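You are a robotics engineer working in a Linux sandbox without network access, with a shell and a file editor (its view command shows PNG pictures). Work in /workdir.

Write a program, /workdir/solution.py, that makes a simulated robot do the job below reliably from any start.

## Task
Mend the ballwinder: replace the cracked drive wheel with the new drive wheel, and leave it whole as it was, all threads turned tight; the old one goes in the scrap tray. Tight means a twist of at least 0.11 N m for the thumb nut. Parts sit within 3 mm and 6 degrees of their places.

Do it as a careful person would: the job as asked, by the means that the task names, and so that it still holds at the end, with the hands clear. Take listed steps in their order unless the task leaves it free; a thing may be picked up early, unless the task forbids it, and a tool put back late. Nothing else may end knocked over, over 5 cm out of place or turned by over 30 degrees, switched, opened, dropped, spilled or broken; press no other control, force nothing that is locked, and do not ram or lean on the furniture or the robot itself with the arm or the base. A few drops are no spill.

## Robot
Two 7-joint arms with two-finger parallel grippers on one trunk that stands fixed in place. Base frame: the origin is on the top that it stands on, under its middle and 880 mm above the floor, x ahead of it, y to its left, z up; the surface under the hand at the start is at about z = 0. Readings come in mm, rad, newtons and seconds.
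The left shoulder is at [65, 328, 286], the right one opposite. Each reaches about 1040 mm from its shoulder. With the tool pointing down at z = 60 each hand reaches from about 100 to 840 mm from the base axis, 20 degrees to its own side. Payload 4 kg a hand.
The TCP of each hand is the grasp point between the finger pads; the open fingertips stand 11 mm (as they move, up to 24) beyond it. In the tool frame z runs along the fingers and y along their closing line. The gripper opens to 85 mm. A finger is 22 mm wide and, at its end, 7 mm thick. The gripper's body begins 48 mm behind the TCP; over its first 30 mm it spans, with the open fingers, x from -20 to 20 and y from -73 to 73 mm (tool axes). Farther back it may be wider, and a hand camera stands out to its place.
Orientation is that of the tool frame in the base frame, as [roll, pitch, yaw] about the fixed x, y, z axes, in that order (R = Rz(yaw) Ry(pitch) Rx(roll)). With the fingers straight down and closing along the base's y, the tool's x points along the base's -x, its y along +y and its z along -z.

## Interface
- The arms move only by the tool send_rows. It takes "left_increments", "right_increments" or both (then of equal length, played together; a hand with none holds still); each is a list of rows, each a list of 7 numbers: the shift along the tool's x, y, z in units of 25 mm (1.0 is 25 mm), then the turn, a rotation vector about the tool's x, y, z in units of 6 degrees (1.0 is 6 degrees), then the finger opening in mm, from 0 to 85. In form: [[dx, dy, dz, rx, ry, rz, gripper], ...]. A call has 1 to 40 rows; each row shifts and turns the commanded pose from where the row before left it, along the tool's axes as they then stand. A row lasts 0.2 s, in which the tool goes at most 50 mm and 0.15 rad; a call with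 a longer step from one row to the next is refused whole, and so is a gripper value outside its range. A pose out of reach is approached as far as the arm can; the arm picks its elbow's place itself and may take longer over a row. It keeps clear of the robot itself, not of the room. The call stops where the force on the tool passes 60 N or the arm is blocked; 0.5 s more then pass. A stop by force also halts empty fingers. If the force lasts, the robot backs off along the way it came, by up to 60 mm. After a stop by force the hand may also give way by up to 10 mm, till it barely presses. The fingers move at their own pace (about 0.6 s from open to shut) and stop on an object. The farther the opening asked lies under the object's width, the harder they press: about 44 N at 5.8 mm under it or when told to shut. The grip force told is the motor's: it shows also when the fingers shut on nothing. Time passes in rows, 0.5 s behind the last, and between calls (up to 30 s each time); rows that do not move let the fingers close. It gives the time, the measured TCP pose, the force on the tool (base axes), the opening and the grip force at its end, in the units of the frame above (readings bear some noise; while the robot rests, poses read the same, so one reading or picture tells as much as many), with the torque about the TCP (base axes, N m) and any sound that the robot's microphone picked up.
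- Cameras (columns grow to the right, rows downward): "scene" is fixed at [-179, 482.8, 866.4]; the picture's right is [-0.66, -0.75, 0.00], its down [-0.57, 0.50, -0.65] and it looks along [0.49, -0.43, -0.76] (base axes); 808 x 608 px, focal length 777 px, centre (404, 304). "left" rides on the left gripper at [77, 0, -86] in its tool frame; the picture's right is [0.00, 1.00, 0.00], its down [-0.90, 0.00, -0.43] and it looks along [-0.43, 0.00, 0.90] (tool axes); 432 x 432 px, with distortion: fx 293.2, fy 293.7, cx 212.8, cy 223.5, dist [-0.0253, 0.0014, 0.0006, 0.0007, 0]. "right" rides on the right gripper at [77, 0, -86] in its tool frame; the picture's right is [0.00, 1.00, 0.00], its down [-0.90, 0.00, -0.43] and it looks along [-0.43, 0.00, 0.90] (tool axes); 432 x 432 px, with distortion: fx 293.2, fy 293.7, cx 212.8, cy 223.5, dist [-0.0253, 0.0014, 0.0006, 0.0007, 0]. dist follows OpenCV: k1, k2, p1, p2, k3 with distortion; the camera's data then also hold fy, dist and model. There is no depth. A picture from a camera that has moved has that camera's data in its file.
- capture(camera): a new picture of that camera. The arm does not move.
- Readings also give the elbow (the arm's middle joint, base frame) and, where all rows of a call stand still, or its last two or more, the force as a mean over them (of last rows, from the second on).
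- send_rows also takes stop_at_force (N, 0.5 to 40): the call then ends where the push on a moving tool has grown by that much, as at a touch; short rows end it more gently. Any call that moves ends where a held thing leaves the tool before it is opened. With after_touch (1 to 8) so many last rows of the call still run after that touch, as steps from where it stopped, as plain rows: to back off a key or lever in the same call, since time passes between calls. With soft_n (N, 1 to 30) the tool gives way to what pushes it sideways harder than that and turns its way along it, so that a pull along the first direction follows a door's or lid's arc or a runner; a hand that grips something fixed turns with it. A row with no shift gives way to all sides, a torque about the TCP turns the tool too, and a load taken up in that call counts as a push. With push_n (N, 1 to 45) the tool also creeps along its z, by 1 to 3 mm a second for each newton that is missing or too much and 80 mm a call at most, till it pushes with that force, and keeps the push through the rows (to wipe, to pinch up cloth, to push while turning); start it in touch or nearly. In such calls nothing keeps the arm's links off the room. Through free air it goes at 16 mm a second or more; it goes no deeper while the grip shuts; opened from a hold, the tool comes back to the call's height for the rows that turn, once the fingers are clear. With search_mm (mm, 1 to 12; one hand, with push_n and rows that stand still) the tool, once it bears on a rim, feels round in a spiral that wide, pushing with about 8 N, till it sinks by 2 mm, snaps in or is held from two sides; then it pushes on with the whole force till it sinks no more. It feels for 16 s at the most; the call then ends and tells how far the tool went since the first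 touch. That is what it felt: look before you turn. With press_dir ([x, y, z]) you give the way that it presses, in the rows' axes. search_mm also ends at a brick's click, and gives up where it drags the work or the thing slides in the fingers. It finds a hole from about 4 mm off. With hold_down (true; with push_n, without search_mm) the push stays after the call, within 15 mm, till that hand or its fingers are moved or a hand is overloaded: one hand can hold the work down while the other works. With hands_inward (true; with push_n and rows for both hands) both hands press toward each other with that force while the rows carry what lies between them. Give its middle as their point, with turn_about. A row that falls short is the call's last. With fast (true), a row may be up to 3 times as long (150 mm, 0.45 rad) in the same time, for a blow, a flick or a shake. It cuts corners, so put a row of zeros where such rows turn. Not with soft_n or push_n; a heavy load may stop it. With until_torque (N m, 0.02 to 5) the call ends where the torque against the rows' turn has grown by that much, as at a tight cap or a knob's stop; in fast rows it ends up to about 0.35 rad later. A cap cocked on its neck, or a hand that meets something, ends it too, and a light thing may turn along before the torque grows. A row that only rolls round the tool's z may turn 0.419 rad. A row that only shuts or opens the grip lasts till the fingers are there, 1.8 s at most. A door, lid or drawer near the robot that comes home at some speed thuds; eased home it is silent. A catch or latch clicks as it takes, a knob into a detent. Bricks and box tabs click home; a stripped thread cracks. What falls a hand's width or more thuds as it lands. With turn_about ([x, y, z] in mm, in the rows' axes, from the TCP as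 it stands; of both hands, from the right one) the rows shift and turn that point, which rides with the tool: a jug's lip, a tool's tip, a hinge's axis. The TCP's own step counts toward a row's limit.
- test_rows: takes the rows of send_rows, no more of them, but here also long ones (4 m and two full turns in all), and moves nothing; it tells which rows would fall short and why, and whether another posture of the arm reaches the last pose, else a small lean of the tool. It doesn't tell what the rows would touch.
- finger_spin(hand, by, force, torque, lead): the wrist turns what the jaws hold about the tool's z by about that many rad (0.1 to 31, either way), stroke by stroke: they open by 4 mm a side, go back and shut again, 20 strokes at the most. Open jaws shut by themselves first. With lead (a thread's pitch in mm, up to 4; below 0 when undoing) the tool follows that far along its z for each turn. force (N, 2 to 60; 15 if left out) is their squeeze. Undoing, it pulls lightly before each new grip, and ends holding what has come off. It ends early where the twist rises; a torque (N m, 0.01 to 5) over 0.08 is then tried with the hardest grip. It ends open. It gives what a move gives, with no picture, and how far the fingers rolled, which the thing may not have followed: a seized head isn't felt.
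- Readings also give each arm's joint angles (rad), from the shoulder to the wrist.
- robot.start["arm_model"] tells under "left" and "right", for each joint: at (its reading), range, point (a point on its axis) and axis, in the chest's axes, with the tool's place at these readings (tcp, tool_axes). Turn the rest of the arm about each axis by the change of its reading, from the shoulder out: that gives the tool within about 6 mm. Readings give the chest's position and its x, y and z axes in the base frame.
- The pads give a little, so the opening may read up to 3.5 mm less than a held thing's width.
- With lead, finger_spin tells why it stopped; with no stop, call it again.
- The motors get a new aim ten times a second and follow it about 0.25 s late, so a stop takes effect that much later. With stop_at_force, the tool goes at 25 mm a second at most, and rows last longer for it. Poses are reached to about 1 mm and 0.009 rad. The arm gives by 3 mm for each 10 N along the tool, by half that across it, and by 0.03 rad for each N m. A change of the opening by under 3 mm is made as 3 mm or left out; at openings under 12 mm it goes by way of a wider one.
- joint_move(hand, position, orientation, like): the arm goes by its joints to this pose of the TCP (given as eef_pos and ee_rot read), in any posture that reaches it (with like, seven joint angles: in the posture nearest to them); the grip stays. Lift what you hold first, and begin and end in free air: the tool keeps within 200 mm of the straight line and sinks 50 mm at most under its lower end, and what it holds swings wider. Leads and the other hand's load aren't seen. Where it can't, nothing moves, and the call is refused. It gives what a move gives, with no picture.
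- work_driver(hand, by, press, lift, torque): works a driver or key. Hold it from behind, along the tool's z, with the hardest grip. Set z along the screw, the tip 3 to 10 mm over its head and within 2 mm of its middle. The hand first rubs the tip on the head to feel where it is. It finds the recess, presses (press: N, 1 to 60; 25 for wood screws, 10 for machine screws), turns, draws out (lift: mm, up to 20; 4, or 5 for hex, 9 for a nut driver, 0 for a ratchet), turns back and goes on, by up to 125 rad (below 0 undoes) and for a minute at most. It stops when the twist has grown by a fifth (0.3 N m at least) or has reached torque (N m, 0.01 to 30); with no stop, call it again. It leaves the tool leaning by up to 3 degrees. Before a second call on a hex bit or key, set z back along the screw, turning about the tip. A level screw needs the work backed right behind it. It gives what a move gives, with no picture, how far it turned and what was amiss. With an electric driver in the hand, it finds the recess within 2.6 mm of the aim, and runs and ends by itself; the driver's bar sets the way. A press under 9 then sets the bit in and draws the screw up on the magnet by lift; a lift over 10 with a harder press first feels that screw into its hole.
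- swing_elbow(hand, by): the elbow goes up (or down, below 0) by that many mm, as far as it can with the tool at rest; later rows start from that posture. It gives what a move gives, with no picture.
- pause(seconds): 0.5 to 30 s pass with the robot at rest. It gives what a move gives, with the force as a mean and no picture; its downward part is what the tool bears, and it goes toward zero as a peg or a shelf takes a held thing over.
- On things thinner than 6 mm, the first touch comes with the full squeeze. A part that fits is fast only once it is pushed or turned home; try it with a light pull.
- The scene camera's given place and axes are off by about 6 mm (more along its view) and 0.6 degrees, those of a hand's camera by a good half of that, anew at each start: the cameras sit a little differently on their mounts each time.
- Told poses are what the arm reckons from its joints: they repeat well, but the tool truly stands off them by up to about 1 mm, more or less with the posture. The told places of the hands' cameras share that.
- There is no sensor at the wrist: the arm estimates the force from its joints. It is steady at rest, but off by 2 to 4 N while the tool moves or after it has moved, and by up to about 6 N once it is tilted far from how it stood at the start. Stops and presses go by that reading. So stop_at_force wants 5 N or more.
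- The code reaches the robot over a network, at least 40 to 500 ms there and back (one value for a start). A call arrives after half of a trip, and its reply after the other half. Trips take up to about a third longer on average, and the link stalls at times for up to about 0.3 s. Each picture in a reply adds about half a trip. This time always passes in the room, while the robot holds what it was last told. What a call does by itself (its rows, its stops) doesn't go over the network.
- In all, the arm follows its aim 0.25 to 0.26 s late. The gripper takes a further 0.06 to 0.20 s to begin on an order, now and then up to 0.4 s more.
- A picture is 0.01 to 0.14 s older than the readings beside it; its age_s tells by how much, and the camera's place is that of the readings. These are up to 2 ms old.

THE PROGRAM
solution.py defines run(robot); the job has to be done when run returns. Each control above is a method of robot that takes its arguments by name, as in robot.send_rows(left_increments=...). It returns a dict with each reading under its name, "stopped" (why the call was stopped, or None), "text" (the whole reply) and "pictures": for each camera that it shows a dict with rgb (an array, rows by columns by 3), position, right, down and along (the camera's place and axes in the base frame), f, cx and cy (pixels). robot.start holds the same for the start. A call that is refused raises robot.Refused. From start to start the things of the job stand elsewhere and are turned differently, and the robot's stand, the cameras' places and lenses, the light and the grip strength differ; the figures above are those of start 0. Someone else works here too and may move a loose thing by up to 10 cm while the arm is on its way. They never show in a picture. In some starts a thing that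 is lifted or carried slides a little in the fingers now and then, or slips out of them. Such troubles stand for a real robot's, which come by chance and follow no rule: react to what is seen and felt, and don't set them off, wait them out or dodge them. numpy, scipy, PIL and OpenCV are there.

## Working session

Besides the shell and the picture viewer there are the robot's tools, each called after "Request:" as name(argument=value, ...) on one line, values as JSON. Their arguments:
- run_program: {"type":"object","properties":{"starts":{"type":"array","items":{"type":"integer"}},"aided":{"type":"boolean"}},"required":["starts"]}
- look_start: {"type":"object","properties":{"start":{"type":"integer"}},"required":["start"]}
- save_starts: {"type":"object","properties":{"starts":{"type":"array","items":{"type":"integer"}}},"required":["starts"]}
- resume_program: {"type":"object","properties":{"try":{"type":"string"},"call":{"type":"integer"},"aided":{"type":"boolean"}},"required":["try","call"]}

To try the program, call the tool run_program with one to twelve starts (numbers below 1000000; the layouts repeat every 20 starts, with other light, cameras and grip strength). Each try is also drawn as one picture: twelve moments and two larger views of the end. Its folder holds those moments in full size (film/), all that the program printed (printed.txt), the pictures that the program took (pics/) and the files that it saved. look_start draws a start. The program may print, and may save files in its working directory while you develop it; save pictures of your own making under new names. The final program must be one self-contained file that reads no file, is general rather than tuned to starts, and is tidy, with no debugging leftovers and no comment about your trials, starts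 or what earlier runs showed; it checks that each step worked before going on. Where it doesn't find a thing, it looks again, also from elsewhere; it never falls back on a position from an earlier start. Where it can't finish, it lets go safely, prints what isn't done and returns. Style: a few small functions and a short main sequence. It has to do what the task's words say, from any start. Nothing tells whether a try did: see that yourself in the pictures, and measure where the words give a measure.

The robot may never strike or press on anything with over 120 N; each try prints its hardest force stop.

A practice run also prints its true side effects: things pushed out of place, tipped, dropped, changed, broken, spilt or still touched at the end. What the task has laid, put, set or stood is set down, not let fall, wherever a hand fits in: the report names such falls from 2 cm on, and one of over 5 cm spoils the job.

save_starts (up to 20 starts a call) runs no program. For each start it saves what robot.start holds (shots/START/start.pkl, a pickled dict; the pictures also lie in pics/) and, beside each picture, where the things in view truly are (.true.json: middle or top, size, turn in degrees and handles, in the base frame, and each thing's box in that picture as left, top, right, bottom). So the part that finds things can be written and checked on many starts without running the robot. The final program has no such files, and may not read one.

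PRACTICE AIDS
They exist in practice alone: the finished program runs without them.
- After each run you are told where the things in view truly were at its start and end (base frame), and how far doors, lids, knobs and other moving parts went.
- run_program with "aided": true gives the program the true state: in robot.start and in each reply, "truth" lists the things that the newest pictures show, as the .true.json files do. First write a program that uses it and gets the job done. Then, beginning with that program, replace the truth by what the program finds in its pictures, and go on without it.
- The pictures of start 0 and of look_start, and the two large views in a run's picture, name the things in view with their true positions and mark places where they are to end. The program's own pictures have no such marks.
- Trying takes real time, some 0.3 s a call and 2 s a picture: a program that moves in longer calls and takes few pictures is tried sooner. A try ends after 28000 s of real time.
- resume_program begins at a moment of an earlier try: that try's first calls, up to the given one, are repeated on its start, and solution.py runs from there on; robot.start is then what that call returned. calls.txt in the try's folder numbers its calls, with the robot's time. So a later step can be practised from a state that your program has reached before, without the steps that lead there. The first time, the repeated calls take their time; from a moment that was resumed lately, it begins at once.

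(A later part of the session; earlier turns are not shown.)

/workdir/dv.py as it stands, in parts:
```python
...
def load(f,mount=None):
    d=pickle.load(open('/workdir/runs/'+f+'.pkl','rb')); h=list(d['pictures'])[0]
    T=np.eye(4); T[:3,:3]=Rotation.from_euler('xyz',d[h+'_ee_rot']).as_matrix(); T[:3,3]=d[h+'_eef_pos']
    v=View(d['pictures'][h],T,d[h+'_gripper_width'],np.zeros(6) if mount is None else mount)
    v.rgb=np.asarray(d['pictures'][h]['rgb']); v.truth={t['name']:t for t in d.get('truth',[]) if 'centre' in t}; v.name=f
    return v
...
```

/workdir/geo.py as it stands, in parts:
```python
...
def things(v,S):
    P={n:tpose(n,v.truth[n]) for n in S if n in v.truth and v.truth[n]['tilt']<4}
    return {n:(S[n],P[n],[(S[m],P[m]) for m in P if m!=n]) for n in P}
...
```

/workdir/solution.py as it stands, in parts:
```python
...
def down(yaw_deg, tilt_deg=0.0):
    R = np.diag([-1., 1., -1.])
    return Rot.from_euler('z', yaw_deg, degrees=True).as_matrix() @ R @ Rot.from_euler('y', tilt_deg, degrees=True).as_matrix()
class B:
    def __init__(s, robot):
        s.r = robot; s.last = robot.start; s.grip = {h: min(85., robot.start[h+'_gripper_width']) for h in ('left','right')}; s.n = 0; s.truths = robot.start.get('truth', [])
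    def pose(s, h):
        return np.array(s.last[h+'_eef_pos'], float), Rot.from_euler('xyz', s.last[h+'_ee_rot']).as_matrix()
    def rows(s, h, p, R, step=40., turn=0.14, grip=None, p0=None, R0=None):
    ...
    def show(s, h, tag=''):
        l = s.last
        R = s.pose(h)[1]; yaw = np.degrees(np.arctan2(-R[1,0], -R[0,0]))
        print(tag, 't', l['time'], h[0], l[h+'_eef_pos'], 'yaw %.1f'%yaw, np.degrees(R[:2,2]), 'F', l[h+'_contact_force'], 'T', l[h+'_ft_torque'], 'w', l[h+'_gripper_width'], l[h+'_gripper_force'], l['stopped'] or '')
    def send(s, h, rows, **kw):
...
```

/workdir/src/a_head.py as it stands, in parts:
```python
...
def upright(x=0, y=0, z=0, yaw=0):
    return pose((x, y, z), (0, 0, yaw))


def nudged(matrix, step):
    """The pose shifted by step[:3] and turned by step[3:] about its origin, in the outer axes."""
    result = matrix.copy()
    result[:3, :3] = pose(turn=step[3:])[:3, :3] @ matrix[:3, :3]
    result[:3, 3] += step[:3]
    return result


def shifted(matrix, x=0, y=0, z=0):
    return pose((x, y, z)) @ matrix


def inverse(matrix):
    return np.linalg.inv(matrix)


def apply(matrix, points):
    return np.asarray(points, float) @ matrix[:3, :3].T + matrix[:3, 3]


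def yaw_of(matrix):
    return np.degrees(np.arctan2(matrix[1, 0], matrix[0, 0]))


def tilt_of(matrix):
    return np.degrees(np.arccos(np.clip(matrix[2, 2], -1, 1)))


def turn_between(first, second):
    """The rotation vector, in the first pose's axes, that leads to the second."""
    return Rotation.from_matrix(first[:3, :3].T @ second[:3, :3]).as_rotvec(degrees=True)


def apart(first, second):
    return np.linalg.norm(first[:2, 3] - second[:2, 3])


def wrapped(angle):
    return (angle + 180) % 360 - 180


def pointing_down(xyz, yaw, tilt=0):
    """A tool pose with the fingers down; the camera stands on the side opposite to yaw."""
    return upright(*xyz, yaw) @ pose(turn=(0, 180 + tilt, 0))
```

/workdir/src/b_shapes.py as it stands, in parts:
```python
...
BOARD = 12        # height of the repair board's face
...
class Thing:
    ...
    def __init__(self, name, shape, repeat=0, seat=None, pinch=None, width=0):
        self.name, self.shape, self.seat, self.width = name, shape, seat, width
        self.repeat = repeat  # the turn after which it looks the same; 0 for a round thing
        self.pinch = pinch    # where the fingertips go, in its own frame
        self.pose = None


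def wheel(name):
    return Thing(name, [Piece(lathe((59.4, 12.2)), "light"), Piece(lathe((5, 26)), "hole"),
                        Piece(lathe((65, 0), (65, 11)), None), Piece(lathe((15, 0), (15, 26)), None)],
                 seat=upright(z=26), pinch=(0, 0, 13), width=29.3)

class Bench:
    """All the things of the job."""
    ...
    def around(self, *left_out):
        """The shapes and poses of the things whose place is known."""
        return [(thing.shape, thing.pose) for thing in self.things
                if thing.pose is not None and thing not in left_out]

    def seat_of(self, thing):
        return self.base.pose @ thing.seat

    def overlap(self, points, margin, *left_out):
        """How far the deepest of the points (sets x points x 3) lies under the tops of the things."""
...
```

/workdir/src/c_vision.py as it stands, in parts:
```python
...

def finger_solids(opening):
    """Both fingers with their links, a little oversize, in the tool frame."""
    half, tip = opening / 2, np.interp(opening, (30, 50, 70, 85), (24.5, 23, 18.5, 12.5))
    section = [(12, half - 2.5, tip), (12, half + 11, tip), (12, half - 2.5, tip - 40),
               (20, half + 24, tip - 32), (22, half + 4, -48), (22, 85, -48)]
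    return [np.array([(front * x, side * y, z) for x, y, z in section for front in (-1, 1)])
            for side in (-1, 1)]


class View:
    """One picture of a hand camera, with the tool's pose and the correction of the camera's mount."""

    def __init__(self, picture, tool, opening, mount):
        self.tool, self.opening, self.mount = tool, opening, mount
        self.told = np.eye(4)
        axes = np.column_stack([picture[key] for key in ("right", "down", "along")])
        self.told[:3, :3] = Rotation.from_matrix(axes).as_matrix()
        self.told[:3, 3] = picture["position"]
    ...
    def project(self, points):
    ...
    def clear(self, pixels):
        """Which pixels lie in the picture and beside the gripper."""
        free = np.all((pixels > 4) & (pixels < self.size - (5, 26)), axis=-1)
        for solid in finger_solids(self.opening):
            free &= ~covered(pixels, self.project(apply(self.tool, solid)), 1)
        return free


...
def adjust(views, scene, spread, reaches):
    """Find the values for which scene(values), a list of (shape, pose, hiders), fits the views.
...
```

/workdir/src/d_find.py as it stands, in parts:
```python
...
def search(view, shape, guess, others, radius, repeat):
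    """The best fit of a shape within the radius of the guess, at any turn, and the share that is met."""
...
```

View /workdir/my/m1.png

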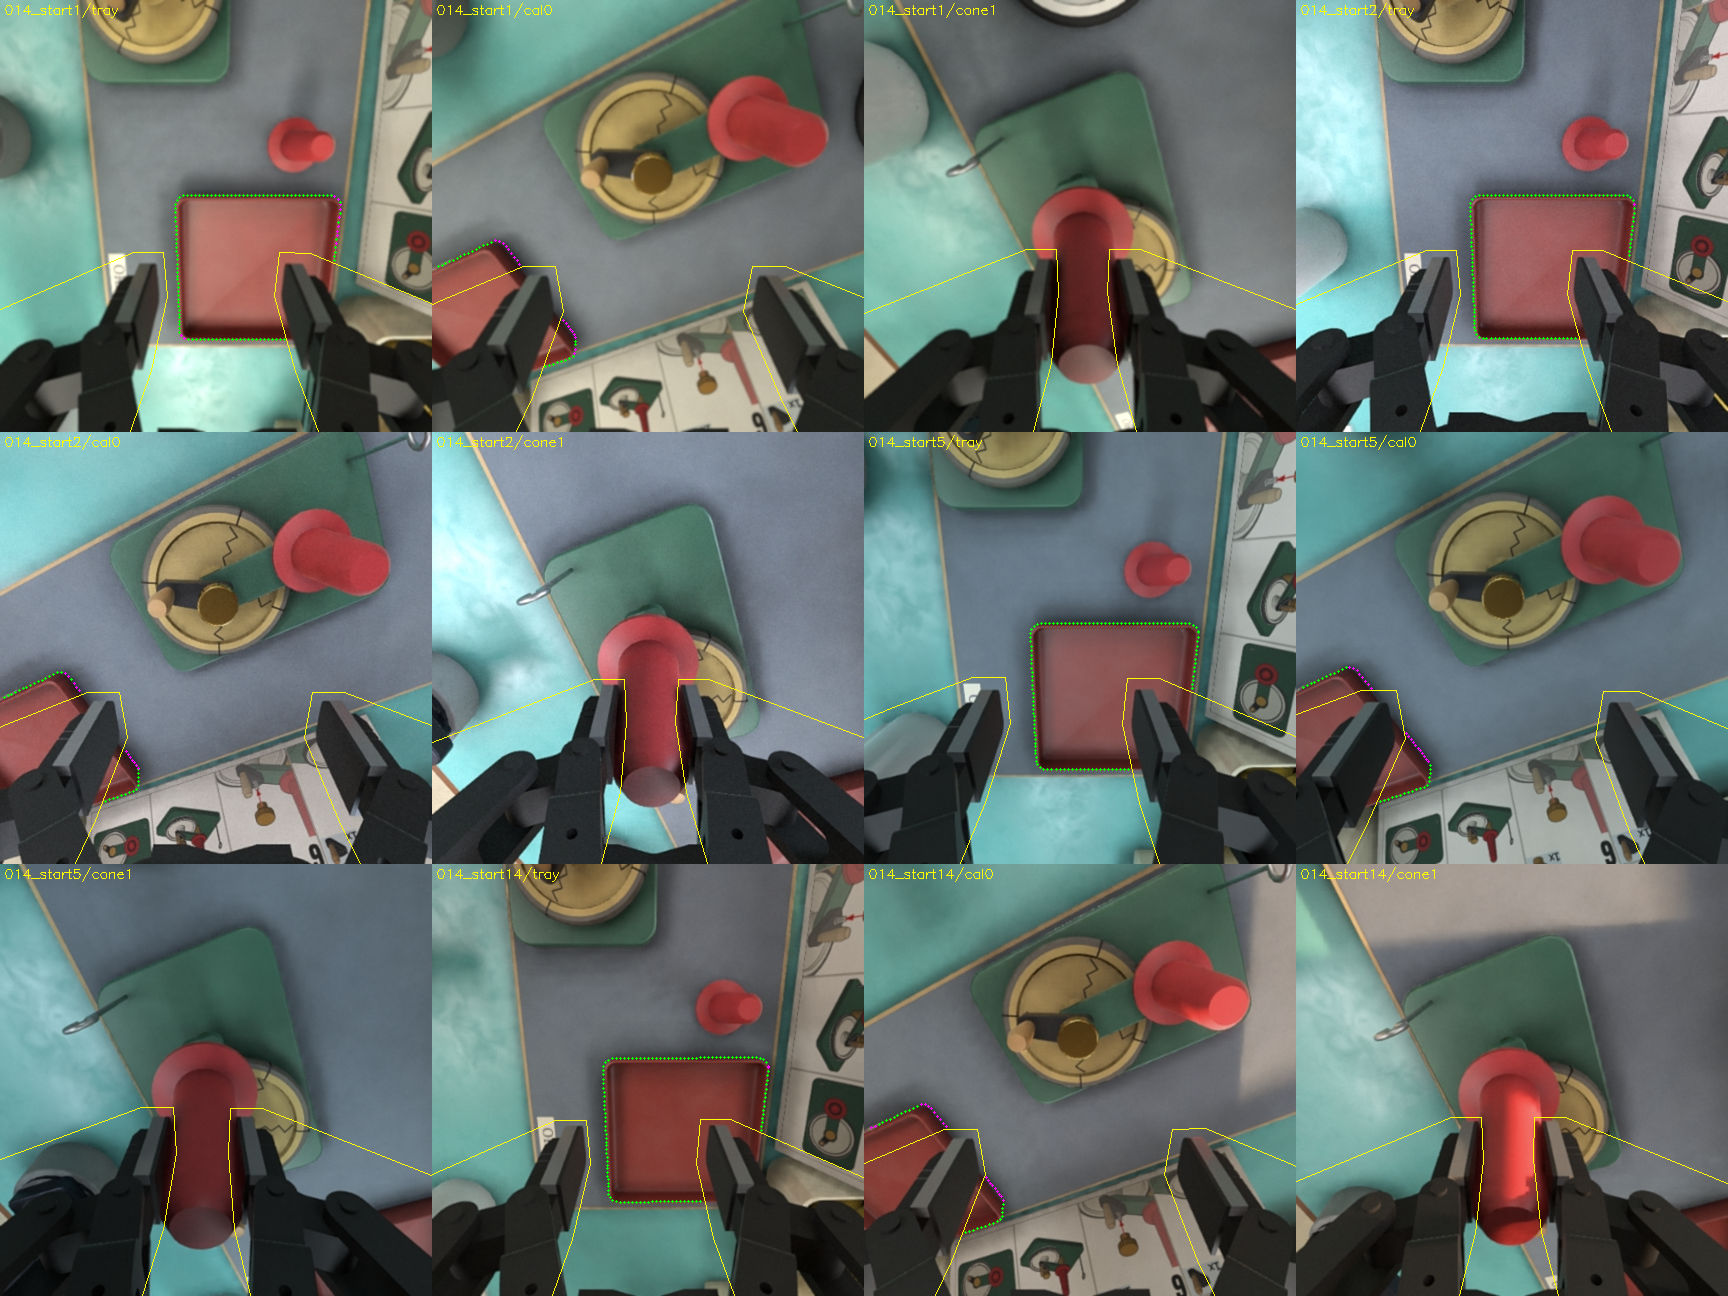

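```bash
cd /workdir; python3 - <<'EOF'
s=open('src/c_vision.py').read()
a=s.index('def finger_solids'); b=s.index('class View')
s=s[:a]+'''def finger_solids(opening):
    """The fingers and their links as convex solids in the tool frame."""
    half, tip = opening / 2, np.interp(opening, (30, 50, 70, 85), (FINGERTIP, 22, 17, 11))
    finger = [(11, half - 0.5, tip), (11, half + 8, tip), (11, half - 0.5, tip - 39),
              (10, half + 18, tip - 12), (14, half + 24, tip - 39)]
    link = [(15, half + 3, tip - 36), (15, half + 30, tip - 32), (21, half / 2 + 3, -48), (21, 78, -48)]
    return [np.array([(front * x, side * y, z) for x, y, z in section for front in (-1, 1)])
            for section in (finger, link) for side in (-1, 1)]


'''+s[b:]
s=s.replace("self.project(apply(self.tool, solid)), 1)","self.project(apply(self.tool, solid)), 3)")
open('src/c_vision.py','w').write(s)
EOF
cat > src/e_hand.py <<'EOF'
# ---------------------------------------------------------------- moving

class Mishap(Exception):
    """A step did not work out; it can be tried again."""


class Stuck(Exception):
    """The job cannot go on."""


def pose_along(start, goal, share):
    between = start @ pose(turn=turn_between(start, goal) * share)
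    between[:3, 3] += (goal[:3, 3] - start[:3, 3]) * share
    return between


def rows_between(start, goal, opening, stride=45):
    shift, turn = goal[:3, 3] - start[:3, 3], turn_between(start, goal)
    count = int(max(np.linalg.norm(shift) / stride, np.linalg.norm(turn) / 8.3)) + 1
    return [[*(pose_along(start, goal, index / count)[:3, :3].T @ shift / count / 25),
             *(turn / count / 6), opening] for index in range(count)]


def hand_points(opening):
    """Points on the underside of the fingers, the gripper's body and the camera, in the tool frame."""
    body = [(x, y, -48) for x in (-20, 0, 20) for y in np.linspace(-73, 73, 11)]
    wrist = [(x, y, -78) for x in (-45, -30, 30, 45) for y in np.linspace(-45, 45, 7)]
    camera = [(x, y, -68) for x in (55, 70, 85, 100) for y in np.linspace(-24, 24, 5)]
    return np.vstack([*finger_solids(opening), body, wrist, camera])


class Hand:
    """One arm with its gripper and camera."""

    def __init__(self, robot, bench, side):
        self.robot, self.bench, self.side = robot, bench, side
        self.sign = 1 if side == "left" else -1
        self.shoulder = np.array([60, 330 * self.sign])
        self.reading, self.heard = robot.start, ""
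        self.opening = 85
        self.mount = np.zeros(6)  # correction of the camera's told pose
        self.load = None          # the thing in the fingers
        self.hold = None          # its pose in the tool frame

    def read(self, name):
        return np.asarray(self.reading[f"{self.side}_{name}"], float)

    @property
    def tool(self):
        where = pose(self.read("eef_pos"))
        where[:3, :3] = Rotation.from_euler("xyz", self.read("ee_rot")).as_matrix()
        return where

    def bearing(self, where):
        """Direction and distance of a pose from the shoulder."""
        x, y = where[:2, 3] - self.shoulder
        return np.degrees(np.arctan2(y, x)), np.hypot(x, y)

    def wrist_angle(self, tool):
        """About where the last joint stands at this tool pose, from the middle of its range."""
        return wrapped(yaw_of(tool) - self.bearing(tool)[0])

    def send(self, rows, **options):
        """Play the rows; returns why they were stopped, or None."""
        for first in range(0, len(rows), 40):
            batch = [[float(value) for value in row] for row in rows[first:first + 40]]
            self.reading = self.robot.send_rows(**{self.side + "_increments": batch}, **options)
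            self.heard += "".join(line for line in self.reading["text"].splitlines() if "heard" in line)
            if self.load:
                self.load.pose = self.tool @ self.hold
            if self.reading["stopped"]:
                break
        return self.reading["stopped"]

    def move(self, *goals, stride=45, **options):
        stops = [self.tool, *goals]
        return self.send([row for start, goal in zip(stops, stops[1:])
                          for row in rows_between(start, goal, self.opening, stride)], **options)

    def rise(self, height, **options):
        return self.move(shifted(self.tool, z=height), **options)

    def settle(self, goal):
        """Work off what the arm's friction leaves between the tool and its goal."""
        for _ in range(3):
            if np.linalg.norm(goal[:3, 3] - self.tool[:3, 3]) < 0.45:
                break
            self.move(pose_along(self.tool, goal, 0.7))

    def fingers(self, opening):
        self.opening = opening
        self.send([[0, 0, 0, 0, 0, 0, opening]])

    def travel(self, goal):
        """Go to a pose: straight up as far as needed to clear the things, across, and straight down."""
        start = self.tool
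        swing = self.wrist_angle(goal) - self.wrist_angle(start)
        way = [start, goal]
        if abs(swing) > 140:
            middle = pointing_down((start[:3, 3] + goal[:3, 3]) / 2, 0)
            yaw = self.bearing(middle)[0] + 180 + self.wrist_angle(start) + swing / 2
            way.insert(1, pointing_down(middle[:3, 3], yaw))
        body = hand_points(self.load.width if self.load else max(self.opening, self.read("gripper_width")))
        if self.load:
            body = np.vstack([body] + [apply(self.hold, piece.points) for piece in self.load.shape])
        swept = [pose_along(a, b, share) for a, b in zip(way, way[1:]) for share in np.linspace(0, 1, 40)]
        points = np.array([apply(shifted(where, z=-where[2, 3]), body) for where in swept])
        height = self.bench.overlap(points, 10, self.load).max() + 10
        way = [shifted(where, z=max(0, height - where[2, 3])) for where in way]
        if self.move(*way, goal) or np.linalg.norm(goal[:3, 3] - self.tool[:3, 3]) > 40:
            raise Mishap(f"the {self.side} hand did not get where it was sent")

    def unwind(self, goal, like):
        """Bring the arm into the posture that it works in."""
        self.rise(max(0, 400 - self.tool[2, 3]))
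        high = shifted(goal, z=400 - goal[2, 3])
        try:
            self.reading = self.robot.joint_move(
                hand=self.side, position=high[:3, 3].tolist(), like=like,
                orientation=Rotation.from_matrix(high[:3, :3]).as_euler("xyz").tolist())
        except self.robot.Refused:
            self.move(high)
        self.move(goal)

    def look(self):
        picture = self.robot.capture(camera=self.side)["pictures"][self.side]
        return View(picture, self.tool, float(self.read("gripper_width")), self.mount)

    def look_from(self, xyz, yaw, tilt=0):
        self.travel(pointing_down(xyz, yaw, tilt))
        return self.look()

    def let_go(self):
        self.load = None


EOF
cat > src/f_job.py <<'EOF'
# ---------------------------------------------------------------- finding the things

SURE = 0.6  # the share of an outline that has to be met for a thing to count as seen


def easy_yaw(hand):
    """The tool's yaw for round things and for looking round."""
    return -95 if hand.side == "right" else 70


def glimpse(hand, thing, view):
    """Is the thing about where it is believed to be? If so, its pose is brought up to date."""
    where, share = fit_pose([view], thing.shape, thing.pose, hand.bench.around(thing))
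    if share >= SURE:
        thing.pose = where
    return share >= SURE


def find(hand, thing, near):
    """Look for a thing on the board from above, first near the given place, then from elsewhere."""
    for x, y in ((0, 0), (0, -110), (0, 110), (-90, 0), (90, 0)):
        guess = upright(near[0, 3] + x, near[1, 3] + y, BOARD, yaw_of(near))
        view = hand.look_from((np.clip(guess[0, 3], 280, 420), guess[1, 3], 290), easy_yaw(hand))
        where, share = search(view, thing.shape, guess, hand.bench.around(thing), 150, thing.repeat)
        if share >= SURE + 0.1:
            thing.pose = where
            return
    raise Stuck(f"the {thing.name} is nowhere to be seen")


def calibrate(hand, views, things):
    """Fit the camera's mount together with the place of a group of things seen from several sides."""
    anchor, still = things[0].pose, hand.bench.around(*things)

    def scene(values):
        hand.mount[:] = values[:6]
        motion = nudged(anchor, np.r_[values[6:8], 0, 0, 0, values[8]]) @ inverse(anchor)
        group = [(thing.shape, motion @ thing.pose) for thing in things]
        return [(shape, where, still + [other for other in group if other[0] is not shape])
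                for shape, where in group]

    values, share = adjust(views, scene, (7, 7, 7, 1, 1, 1, 25, 25, 8), (10, 7, 5, 3, 2))
    for thing, (_, where, _) in zip(things, scene(values)):
        thing.pose = where
    if share < 0.75:
        hand.mount[:] = 0
        raise Mishap(f"the {hand.side} camera's pictures of the {things[0].name} do not agree")


def spot_winder(hand):
    """Find the whole winder, by its cone and then by the things under it."""
    bench = hand.bench
    parts = [bench.old_wheel, bench.bridge, bench.cone]
    to_post = pose((-POST, 0, 0))
    whole = [Piece(apply(to_post @ seat, piece.points), piece.shade) for shape, seat in
             [(bench.base.shape, pose())] + [(part.shape, part.seat) for part in parts]
             for piece in shape if piece.shade != "hole"]
    for x, y in ((280, 0), (300, 150), (300, -200), (430, 0)):
        view = hand.look_from((x, y, 340), -90, 25)
        cone, _ = search(view, bench.cone.shape, upright(x, y + 50, BOARD + bench.cone.seat[2, 3]), [], 260, 0)
        where, share = search(view, whole, upright(*cone[:2, 3], BOARD), [], 8, 360)
        if share >= SURE:
            bench.base.pose = where @ to_post
            for part in parts + [bench.nut]:
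                part.pose = bench.seat_of(part)
            return view
    raise Stuck("the ballwinder is nowhere to be seen")


def measure_winder(hand):
    """Find the winder, calibrate the camera on it, and note how the crank points."""
    bench = hand.bench
    views = [spot_winder(hand)]
    x, y = bench.base.pose[:2, 3]
    views += [hand.look_from((x + dx, y + dy, z), yaw) for dx, dy, z, yaw in
              ((15, -10, 215, -10), (0, 10, 230, -90), (-10, -10, 205, -170))]
    calibrate(hand, views, [bench.base, bench.old_wheel, bench.bridge, bench.cone, bench.nut])
    crank, others = bench.crank, bench.around(bench.crank)
    seen, _ = search(views[2], crank.shape, bench.seat_of(crank), others, 0, 360)
    crank.pose, share = fit_pose(views, crank.shape, upright(*bench.seat_of(crank)[:3, 3], yaw_of(seen)),
                                 others, (0.01, 0.01, 0.01, 0.01, 0.01, 6))
    if share < 0.5:
        raise Mishap("the crank is not to be seen on the winder")
    crank.seat = inverse(bench.base.pose) @ crank.pose


def measure_new_wheel(hand):
    """Find the new wheel and calibrate the camera on it."""
    wheel = hand.bench.new_wheel
    find(hand, wheel, upright(300, 350))
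    x, y = wheel.pose[:2, 3]
    away = hand.bearing(wheel.pose)[0]
    views = [hand.look_from((x + 30, y, z), away + yaw) for z, yaw in ((220, 220), (200, 130), (180, 40))]
    calibrate(hand, views, [wheel])


# ---------------------------------------------------------------- handling the parts

def grasp_pose(hand, thing, destination):
    """The tool pose to grip the thing with: the one with most room among those that the arm likes."""
    pinch = apply(thing.pose, thing.pinch)
    tilt = 0
    if thing.repeat:
        yaws = yaw_of(thing.pose) + np.arange(0, 360, thing.repeat)
        yaws = sorted(yaws, key=lambda yaw: abs(wrapped(yaw - easy_yaw(hand))))[:1]
    elif thing in (hand.bench.old_wheel, hand.bench.new_wheel):
        nearest = min(hand.bearing(thing.pose)[1], hand.bearing(destination)[1])
        tilt = np.clip((275 - nearest) / 4, 0, 28)
        yaws = hand.bearing(thing.pose)[0] + hand.sign * np.array([45, 25, 65])
    else:
        yaws = easy_yaw(hand) + np.array([0, -25, 25, -50, 50, -75, 75, 100])
    tools = [pointing_down(pinch, yaw, tilt) @ pose((0, 0, -FINGERTIP)) for yaw in yaws]
    body = hand_points(thing.width + 14)
    overlaps = hand.bench.overlap(np.array([apply(tool, body) for tool in tools]), 4, thing)
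    return tools[int(np.argmin(np.maximum(overlaps, 0)))]


def holding(hand, thing):
    return abs(hand.read("gripper_width") - thing.width) < 3.5


def reach_for(hand, thing, destination):
    """Bring the open fingers round the thing, going by fresh pictures of it."""
    hand.opening = thing.width + 14
    above = grasp_pose(hand, thing, destination)
    hand.travel(shifted(above, z=max(55, thing.shape[-1].points[:, 2].max() - thing.pinch[2] + 15)))
    if not glimpse(hand, thing, hand.look()):
        find(hand, thing, thing.pose)
        raise Mishap(f"the {thing.name} was not where it had been")
    grasp = grasp_pose(hand, thing, destination)
    hand.move(shifted(grasp, z=hand.tool[2, 3] - grasp[2, 3]))
    if hand.move(grasp, stride=10, stop_at_force=9):
        raise Mishap(f"the fingers met something on their way down to the {thing.name}")
    hand.settle(grasp)
    if not glimpse(hand, thing, hand.look()) or apart(grasp, grasp_pose(hand, thing, destination)) > 3:
        raise Mishap(f"the {thing.name} is not between the fingers")


def close_on(hand, thing):
    hand.fingers(0)
    if not holding(hand, thing):
        raise Mishap(f"the fingers missed the {thing.name}")
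    glimpse(hand, thing, hand.look())
    hand.load, hand.hold = thing, inverse(hand.tool) @ thing.pose


def check_hold(hand):
    """Make sure that the load is still in the fingers, and see how it sits there now."""
    thing, view = hand.load, hand.look()
    if not holding(hand, thing):
        raise Mishap(f"the {thing.name} slipped out of the fingers")
    pivot = view.tool @ pose((0, 0, FINGERTIP - 6))
    relative = inverse(pivot) @ thing.pose

    def scene(step):
        return [(thing.shape, pivot @ pose(step[:3], step[3:]) @ relative, ())]

    step, share = adjust([view], scene, (3, 0.5, 2, 0.5, 4, 2), (8, 4, 2.5))
    hand.note = (step, share)
    return view


def carry(hand, where):
    """Take the load to a pose. A round thing keeps the turn that suits the arm."""
    if not hand.load.repeat:
        where = upright(*where[:3, 3], yaw_of(hand.load.pose))
        if tilt_of(hand.tool) < 177:
            where = where @ upright(yaw=hand.bearing(where)[0] - hand.bearing(hand.load.pose)[0])
    elif hand.load.repeat < 360 and abs(wrapped(yaw_of(where) - yaw_of(hand.load.pose))) > 90:
        where = where @ upright(yaw=180)
    hand.travel(where @ inverse(hand.hold))
    return where


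def release(hand):
    """Open the fingers and draw them up clear of the thing."""
    thing, hand.load = hand.load, None
    hand.fingers(thing.width + 14)
    hand.rise(max(55, thing.shape[-1].points[:, 2].max() - thing.pinch[2] + 15))


def put_down(hand, where):
    """Set the load down on a level place."""
    thing = hand.load
    where = carry(hand, shifted(where, z=18))
    check_hold(hand)
    touched = hand.move(shifted(where, z=-24) @ inverse(hand.hold), stride=5, stop_at_force=6)
    if not touched or thing.pose[2, 3] > where[2, 3] - 13:
        raise Mishap(f"the {thing.name} did not come to stand where it should")
    thing.pose = upright(*thing.pose[:2, 3], where[2, 3] - 18, yaw_of(thing.pose))
    release(hand)
    if not glimpse(hand, thing, hand.look()):
        raise Mishap(f"the {thing.name} is not seen where it was set down")


def lift_off(hand, thing, destination):
    reach_for(hand, thing, destination)
    close_on(hand, thing)
    draw_up(hand)


def draw_up(hand):
    """Draw the load straight up: off the spindle or the post, or clear of the board."""
    bench, thing = hand.bench, hand.load
    on_winder = apart(thing.pose, bench.seat_of(thing)) < 5
    height = BOARD + 98 - thing.pose[2, 3] if on_winder else 20
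    if hand.rise(height, stride=5, stop_at_force=22):
        raise Mishap(f"the {thing.name} does not come free")
    check_hold(hand)


def lower_onto_seat(hand, depth):
    """Thread the load over the spindle or the post, down to the given height above its seat."""
    bench, thing = hand.bench, hand.load
    carry(hand, upright(*bench.seat_of(thing)[:2, 3], BOARD + 98, yaw_of(bench.seat_of(thing))))
    view = check_hold(hand)
    where, share = fit_pose([view], bench.base.shape, bench.base.pose, bench.around(bench.base))
    hand.note2 = (where, share)
    if hand.side == "left":
        bench.base.pose = where
    seat = bench.seat_of(thing)
    above = carry(hand, upright(*seat[:2, 3], BOARD + 93, yaw_of(seat)))
    hand.settle(above @ inverse(hand.hold))
    hand.move(upright(*seat[:2, 3], seat[2, 3] + depth - 5, yaw_of(above)) @ inverse(hand.hold),
              stride=5, stop_at_force=7)
    if thing.pose[2, 3] > seat[2, 3] + depth + 2.5:
        print("searching", thing.name, thing.pose[2, 3] - seat[2, 3])
        hand.send([[0, 0, 0, 0, 0, 0, 0]] * 5, push_n=10, search_mm=4, press_dir=(-hand.tool[2, :3]).tolist())
        print(hand.reading["text"].splitlines()[-1])
    if thing.pose[2, 3] > seat[2, 3] + depth + 2.5:
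        raise Mishap(f"the {thing.name} does not go down onto its seat")


def mount(hand, thing):
    bench = hand.bench
    lift_off(hand, thing, bench.seat_of(thing))
    lower_onto_seat(hand, 1.5 if thing is bench.cone else 0)
    if thing is bench.cone:
        hand.heard = ""
        hand.send([[0, 0, 0, 0, 0, 0, 0]] * 12, push_n=32)
        print("cone", hand.heard, thing.pose[2, 3], hand.read("contact_force"))
        hand.rise(3)
    seat = bench.seat_of(thing)
    thing.pose = upright(*seat[:3, 3], yaw_of(thing.pose))
    release(hand)
    if not glimpse(hand, thing, hand.look()) or apart(thing.pose, seat) > 2.5:
        raise Mishap(f"the {thing.name} is not seen on its seat")


# ---------------------------------------------------------------- the thumb nut

STROKE = 96  # the fingers swing this far between the crank's knob and the cone


def roll(angle, opening, follow=0.0):
    """Rows that turn the tool about its own axis; above 0 they tighten."""
    count = int(abs(angle) / 24.01) + 1
    return [[0, 0, follow * angle / 360 / count / 25, 0, 0, angle / count / 6, opening]] * count


def stroke_start(bench, way, height):
    """The tool pose round the nut from which a stroke begins; way is 1 to tighten and -1 to undo."""
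    behind = yaw_of(bench.base.pose) + 180
    middle = behind + wrapped(yaw_of(bench.seat_of(bench.crank)) - behind) / 2
    x, y, z = apply(bench.seat_of(bench.nut), bench.nut.pinch)
    return pointing_down((x, y, z + height + FINGERTIP), middle + way * STROKE / 2)


def undo_nut(hand):
    """Unscrew the nut; it ends in the fingers, clear of the thread."""
    bench, nut = hand.bench, hand.bench.nut
    hand.opening = gap = nut.width + 8
    stroke = [[0, 0, 0, 0, 0, 0, 0]] + roll(-STROKE, 0, PITCH) + [[0, 0, 0, 0, 0, 0, gap]] + roll(STROKE, gap)
    start = stroke_start(bench, -1, 0)
    hand.travel(shifted(start, z=45))
    if not glimpse(hand, bench.old_wheel, hand.look()) or apart(bench.old_wheel.pose, bench.base.pose) > 2:
        raise Mishap("the winder has been moved")
    if hand.move(start, stride=10, stop_at_force=9):
        raise Mishap("the fingers met something on their way down to the thumb nut")
    for strokes in range(4, 60, 4):
        hand.settle(start)
        hand.send(stroke * 4)
        risen = min(strokes * STROKE / 360 * PITCH, 7)
        start = stroke_start(bench, -1, risen)
        hand.fingers(0)
        if not holding(hand, nut):
            raise Mishap("the fingers missed the thumb nut")
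        before = hand.tool
        hand.rise(5, stride=2)
        print("pull", strokes, round(hand.tool[2, 3] - before[2, 3], 1), hand.read("contact_force")[2])
        if hand.tool[2, 3] - before[2, 3] > 3.3:
            nut.pose = shifted(bench.seat_of(nut), z=risen)
            hand.load, hand.hold = nut, inverse(before) @ nut.pose
            nut.pose = hand.tool @ hand.hold
            return strokes
        hand.send([[0, 0, 5 / 25, 0, 0, 0, 0], [0, 0, 0, 0, 0, 0, gap]])
        hand.opening = gap
    raise Stuck("the thumb nut does not come off")


def twist_felt(hand, opening):
    """The mean torque on the tool over a few small steps of tightening."""
    hand.fingers(opening)
    readings = []
    for _ in range(12):
        hand.send(roll(3, opening))
        readings.append(hand.read("ft_torque")[2])
    return np.mean(readings[2:])


def tighten_nut(hand, strokes):
    """Screw down the nut, which the fingers hold on the end of the thread, and test how tight it is."""
    bench, nut = hand.bench, hand.bench.nut
    gap, height = nut.width + 8, nut.pose[2, 3] - bench.seat_of(nut)[2, 3]
    hand.load = None
    for stroke in range(1, 2 * strokes):
        hand.fingers(gap)
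        start = stroke_start(bench, 1, max(height, 0))
        hand.move(start)
        hand.settle(start)
        hand.fingers(0)
        stopped = hand.send(roll(STROKE, 0, PITCH), until_torque=0.3)
        height -= STROKE / 360 * PITCH
        if stopped or (stroke >= strokes + 2 and stroke % 3 == 0):
            hand.fingers(gap)
            hand.move(start)
            free = twist_felt(hand, gap)
            hand.move(start)
            twist = twist_felt(hand, 0) - free
            print("stroke", stroke, stopped, "twist", twist, free)
            if twist > 0.17:
                hand.fingers(gap)
                nut.pose = bench.seat_of(nut)
                hand.rise(55)
                return
    raise Stuck("the thumb nut does not get tight")


# ---------------------------------------------------------------- the job

def parking_place(bench, thing, along):
    """A free place on the board in front of the winder."""
    return bench.base.pose @ upright(along, -145, 0, 180 if thing is bench.crank else 0)


def run(robot):
    bench = Bench()
    left, right = Hand(robot, bench, "left"), Hand(robot, bench, "right")
    left.unwind(pointing_down((340, 450, 330), 70, 20), [-0.4, 0.2, 0, 1.6, 0, 1.3, 2.2])
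    right.unwind(pointing_down((280, 0, 340), -90, 25), [1.0, 0.3, 0, 1.5, 0, 1.3, 0.6])
    measure_winder(right)
    strokes = undo_nut(right)
    draw_up(right)
    put_down(right, parking_place(bench, bench.nut, -85))
    for thing, along in ((bench.crank, 0), (bench.cone, -150), (bench.bridge, 90)):
        lift_off(right, thing, thing.pose)
        put_down(right, parking_place(bench, thing, along))
    find(right, bench.tray, bench.base.pose @ upright(-280, -100))
    lift_off(right, bench.old_wheel, bench.tray.pose)
    put_down(right, shifted(bench.tray.pose, z=TRAY_FLOOR))
    right.travel(pointing_down((350, -330, 300), -90))
    measure_new_wheel(left)
    seen = bench.base.pose
    mount(left, bench.new_wheel)
    bench.base.pose = seen
    left.travel(pointing_down((340, 450, 330), 70))
    for thing in (bench.bridge, bench.cone, bench.crank):
        mount(right, thing)
    lift_off(right, bench.nut, bench.nut.pose)
    lower_onto_seat(right, 6.3)
    tighten_nut(right, strokes)
    right.travel(shifted(right.tool, z=80))
    right.look()
EOF
cat > src/z_dev.py <<'EOF'


# ================= development only
import pickle, traceback
np.set_printoptions(precision=1, suppress=True, linewidth=200)
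TN = {"base": "ballwinder base", "scrap tray": "scrap tray", "cracked wheel": "cracked drive wheel", "new wheel": "drive wheel",
      "bridge": "winder bridge", "cone": "winder cone", "crank": "winder crank", "thumb nut": "thumb nut"}
CEN = {"base": (35, 0, 59.5), "scrap tray": (0, 0, 13), "cracked wheel": (0, 0, 13), "new wheel": (0, 0, 13), "bridge": (0, 0, 5),
       "cone": (0, 0, 45), "crank": (16.8, 0, 25), "thumb nut": (0, 0, 11.5)}
DEV = dict(n=0, truth={}, log=open("log.txt", "w"))
def log(*a):
    print(*a, file=DEV["log"], flush=True)
def err(thing, where=None):
    t = DEV["truth"].get(TN[thing.name]); where = thing.pose if where is None else where
    if t is None or where is None: return "?"
    e = apply(where, CEN[thing.name]) - t["centre"]
    y = " yaw%+.1f" % ((yaw_of(where) - t["yaw"] + thing.repeat / 4) % (min(thing.repeat, 180)) - thing.repeat / 4) if thing.repeat else ""
    return "err%s%s%s" % (e, y, " TILT%d" % t["tilt"] if t["tilt"] > 2 else "")
def _look(self):
    r = self.robot.capture(camera=self.side)
    view = View(r["pictures"][self.side], self.tool, float(self.read("gripper_width")), self.mount)
    DEV["truth"] = {t["name"]: t for t in r.get("truth", []) if "centre" in t}
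    DEV["n"] += 1
    pickle.dump(dict(self.reading, pictures=r["pictures"], truth=r.get("truth", []), mount=self.mount.copy(),
                     poses={t.name: t.pose for t in self.bench.things}, load=self.load and self.load.name), open("v%03d.pkl" % DEV["n"], "wb"))
    return view
Hand.look = _look
def wrap(name, after):
    f = globals()[name]
    def g(*a, **k):
        r = f(*a, **k)
        log("%5.0f v%03d %s" % (a[0].reading["time"], DEV["n"], name), *after(r, *a, **k))
        return r
    globals()[name] = g
_fit_pose = fit_pose
def fit_pose(*a, **k):
    r = _fit_pose(*a, **k); DEV["share"] = r[1]; return r
wrap("glimpse", lambda r, h, t, v: (t.name, "%.2f" % DEV["share"], err(t)))
wrap("find", lambda r, h, t, *a: (t.name, err(t)))
wrap("calibrate", lambda r, h, v, ts: (np.round(h.mount * (1, 1, 1, 10, 10, 10), 1), err(ts[0])))
wrap("measure_winder", lambda r, h: (err(h.bench.crank),))
wrap("check_hold", lambda r, h: (h.load.name, err(h.load), "step", h.note[0], "%.2f" % h.note[1], "w", h.read("gripper_width"), h.read("gripper_force")))
wrap("lower_onto_seat", lambda r, h, d: ("base", err(h.bench.base, h.note2[0]), "%.2f" % h.note2[1], "end", h.load.pose[:3, 3] - h.bench.seat_of(h.load)[:3, 3], h.read("contact_force")))
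_send = Hand.send
def send(self, rows, **o):
    r = _send(self, rows, **o)
    t = [l for l in self.reading["text"].splitlines() if "heard" in l or "short" in l or "left the" in l]
    if t or (r and "as much as was asked" not in r): log("%5.0f     send" % self.reading["time"], t, r)
    return r
Hand.send = send
_run = run
def run(robot):
    try: _run(robot)
    except Exception: print(traceback.format_exc()[-900:])
EOF
cat > build.sh <<'EOF'
#!/bin/bash
cd /workdir
if [ "$1" = final ]; then cat src/[a-f]_*.py > solution.py; else cat src/[a-f]_*.py src/z_dev.py > solution.py; fi
python3 -m py_compile solution.py && wc -l solution.py
EOF
chmod +x build.sh; ./build.sh
```

```text
934 solution.py
```

```bash
cd /workdir; python3 - <<'EOF'
s=open('src/f_job.py').read()
a=s.index('def carry'); b=s.index('def release')
s=s[:a]+'''def tool_for(hand, where):
    """The tool pose that puts the load there. A round thing gets the turn that suits the arm."""
    thing, tool = hand.load, where @ inverse(hand.hold)
    wanted = hand.bearing(where)[0] + hand.sign * 45 if is_wheel(hand, thing) else easy_yaw(hand)
    turn = wrapped(wanted + 180 - yaw_of(tool))
    if thing.repeat:
        turn = thing.repeat * round(turn / thing.repeat)
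    return where @ upright(yaw=turn) @ inverse(hand.hold)


'''+s[b:]
s=s.replace('''def glimpse(''','''def is_wheel(hand, thing):
    return thing in (hand.bench.old_wheel, hand.bench.new_wheel)


def glimpse(''',1)
s=s.replace("elif thing in (hand.bench.old_wheel, hand.bench.new_wheel):","elif is_wheel(hand, thing):")
s=s.replace("max(55, thing.shape[-1].points[:, 2].max() - thing.pinch[2] + 15)","thing.clearance")
s=s.replace('''    where = carry(hand, shifted(where, z=18))
    check_hold(hand)
    touched = hand.move(shifted(where, z=-24) @ inverse(hand.hold), stride=5, stop_at_force=6)
    if not touched or thing.pose[2, 3] > where[2, 3] - 13:''','''    hand.travel(tool_for(hand, shifted(where, z=18)))
    check_hold(hand)
    touched = hand.move(tool_for(hand, shifted(where, z=-6)), stride=5, stop_at_force=6)
    if not touched or thing.pose[2, 3] > where[2, 3] + 5:''')
s=s.replace("where[2, 3] - 18, yaw_of","where[2, 3], yaw_of")
s=s.replace('''    carry(hand, upright(*bench.seat_of(thing)[:2, 3], BOARD + 98, yaw_of(bench.seat_of(thing))))''','''    hand.travel(tool_for(hand, shifted(bench.seat_of(thing), z=98 - thing.seat[2, 3])))''')
s=s.replace('''    above = carry(hand, upright(*seat[:2, 3], BOARD + 93, yaw_of(seat)))
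    hand.settle(above @ inverse(hand.hold))
    hand.move(upright(*seat[:2, 3], seat[2, 3] + depth - 5, yaw_of(above)) @ inverse(hand.hold),
              stride=5, stop_at_force=7)''','''    above = tool_for(hand, shifted(seat, z=92 - thing.seat[2, 3]))
    hand.move(above)
    hand.settle(above)
    hand.rise(seat[2, 3] + depth - 5 - thing.pose[2, 3], stride=5, stop_at_force=7)''')
s=s.replace('''        view = hand.look_from((np.clip(guess[0, 3], 280, 420), guess[1, 3], 290), easy_yaw(hand))''','''        distance = hand.bearing(guess)[1]
        stand = hand.shoulder + (guess[:2, 3] - hand.shoulder) * np.clip(distance, 240, 630) / distance
        view = hand.look_from((*stand, 290), easy_yaw(hand))''')
s=s.replace("return -95 if","return -100 if")
open('src/f_job.py','w').write(s)
s=open('src/b_shapes.py').read()
s=s.replace('''        self.pose = None
''','''        self.pose = None

    @property
    def clearance(self):
        """How far the hand rises from its grip to be clear of the thing and to have a good view of it."""
        return max(55, max(piece.points[:, 2].max() for piece in self.shape) - self.pinch[2] + 15)
''',1)
open('src/b_shapes.py','w').write(s)
s=open('src/e_hand.py').read()
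s=s.replace('''    def let_go(self):
        self.load = None

''','').replace("        return self.look()\n\n\n","        return self.look()\n\n\n")
open('src/e_hand.py','w').write(s)
EOF
./build.sh
```

```text
940 solution.py
```

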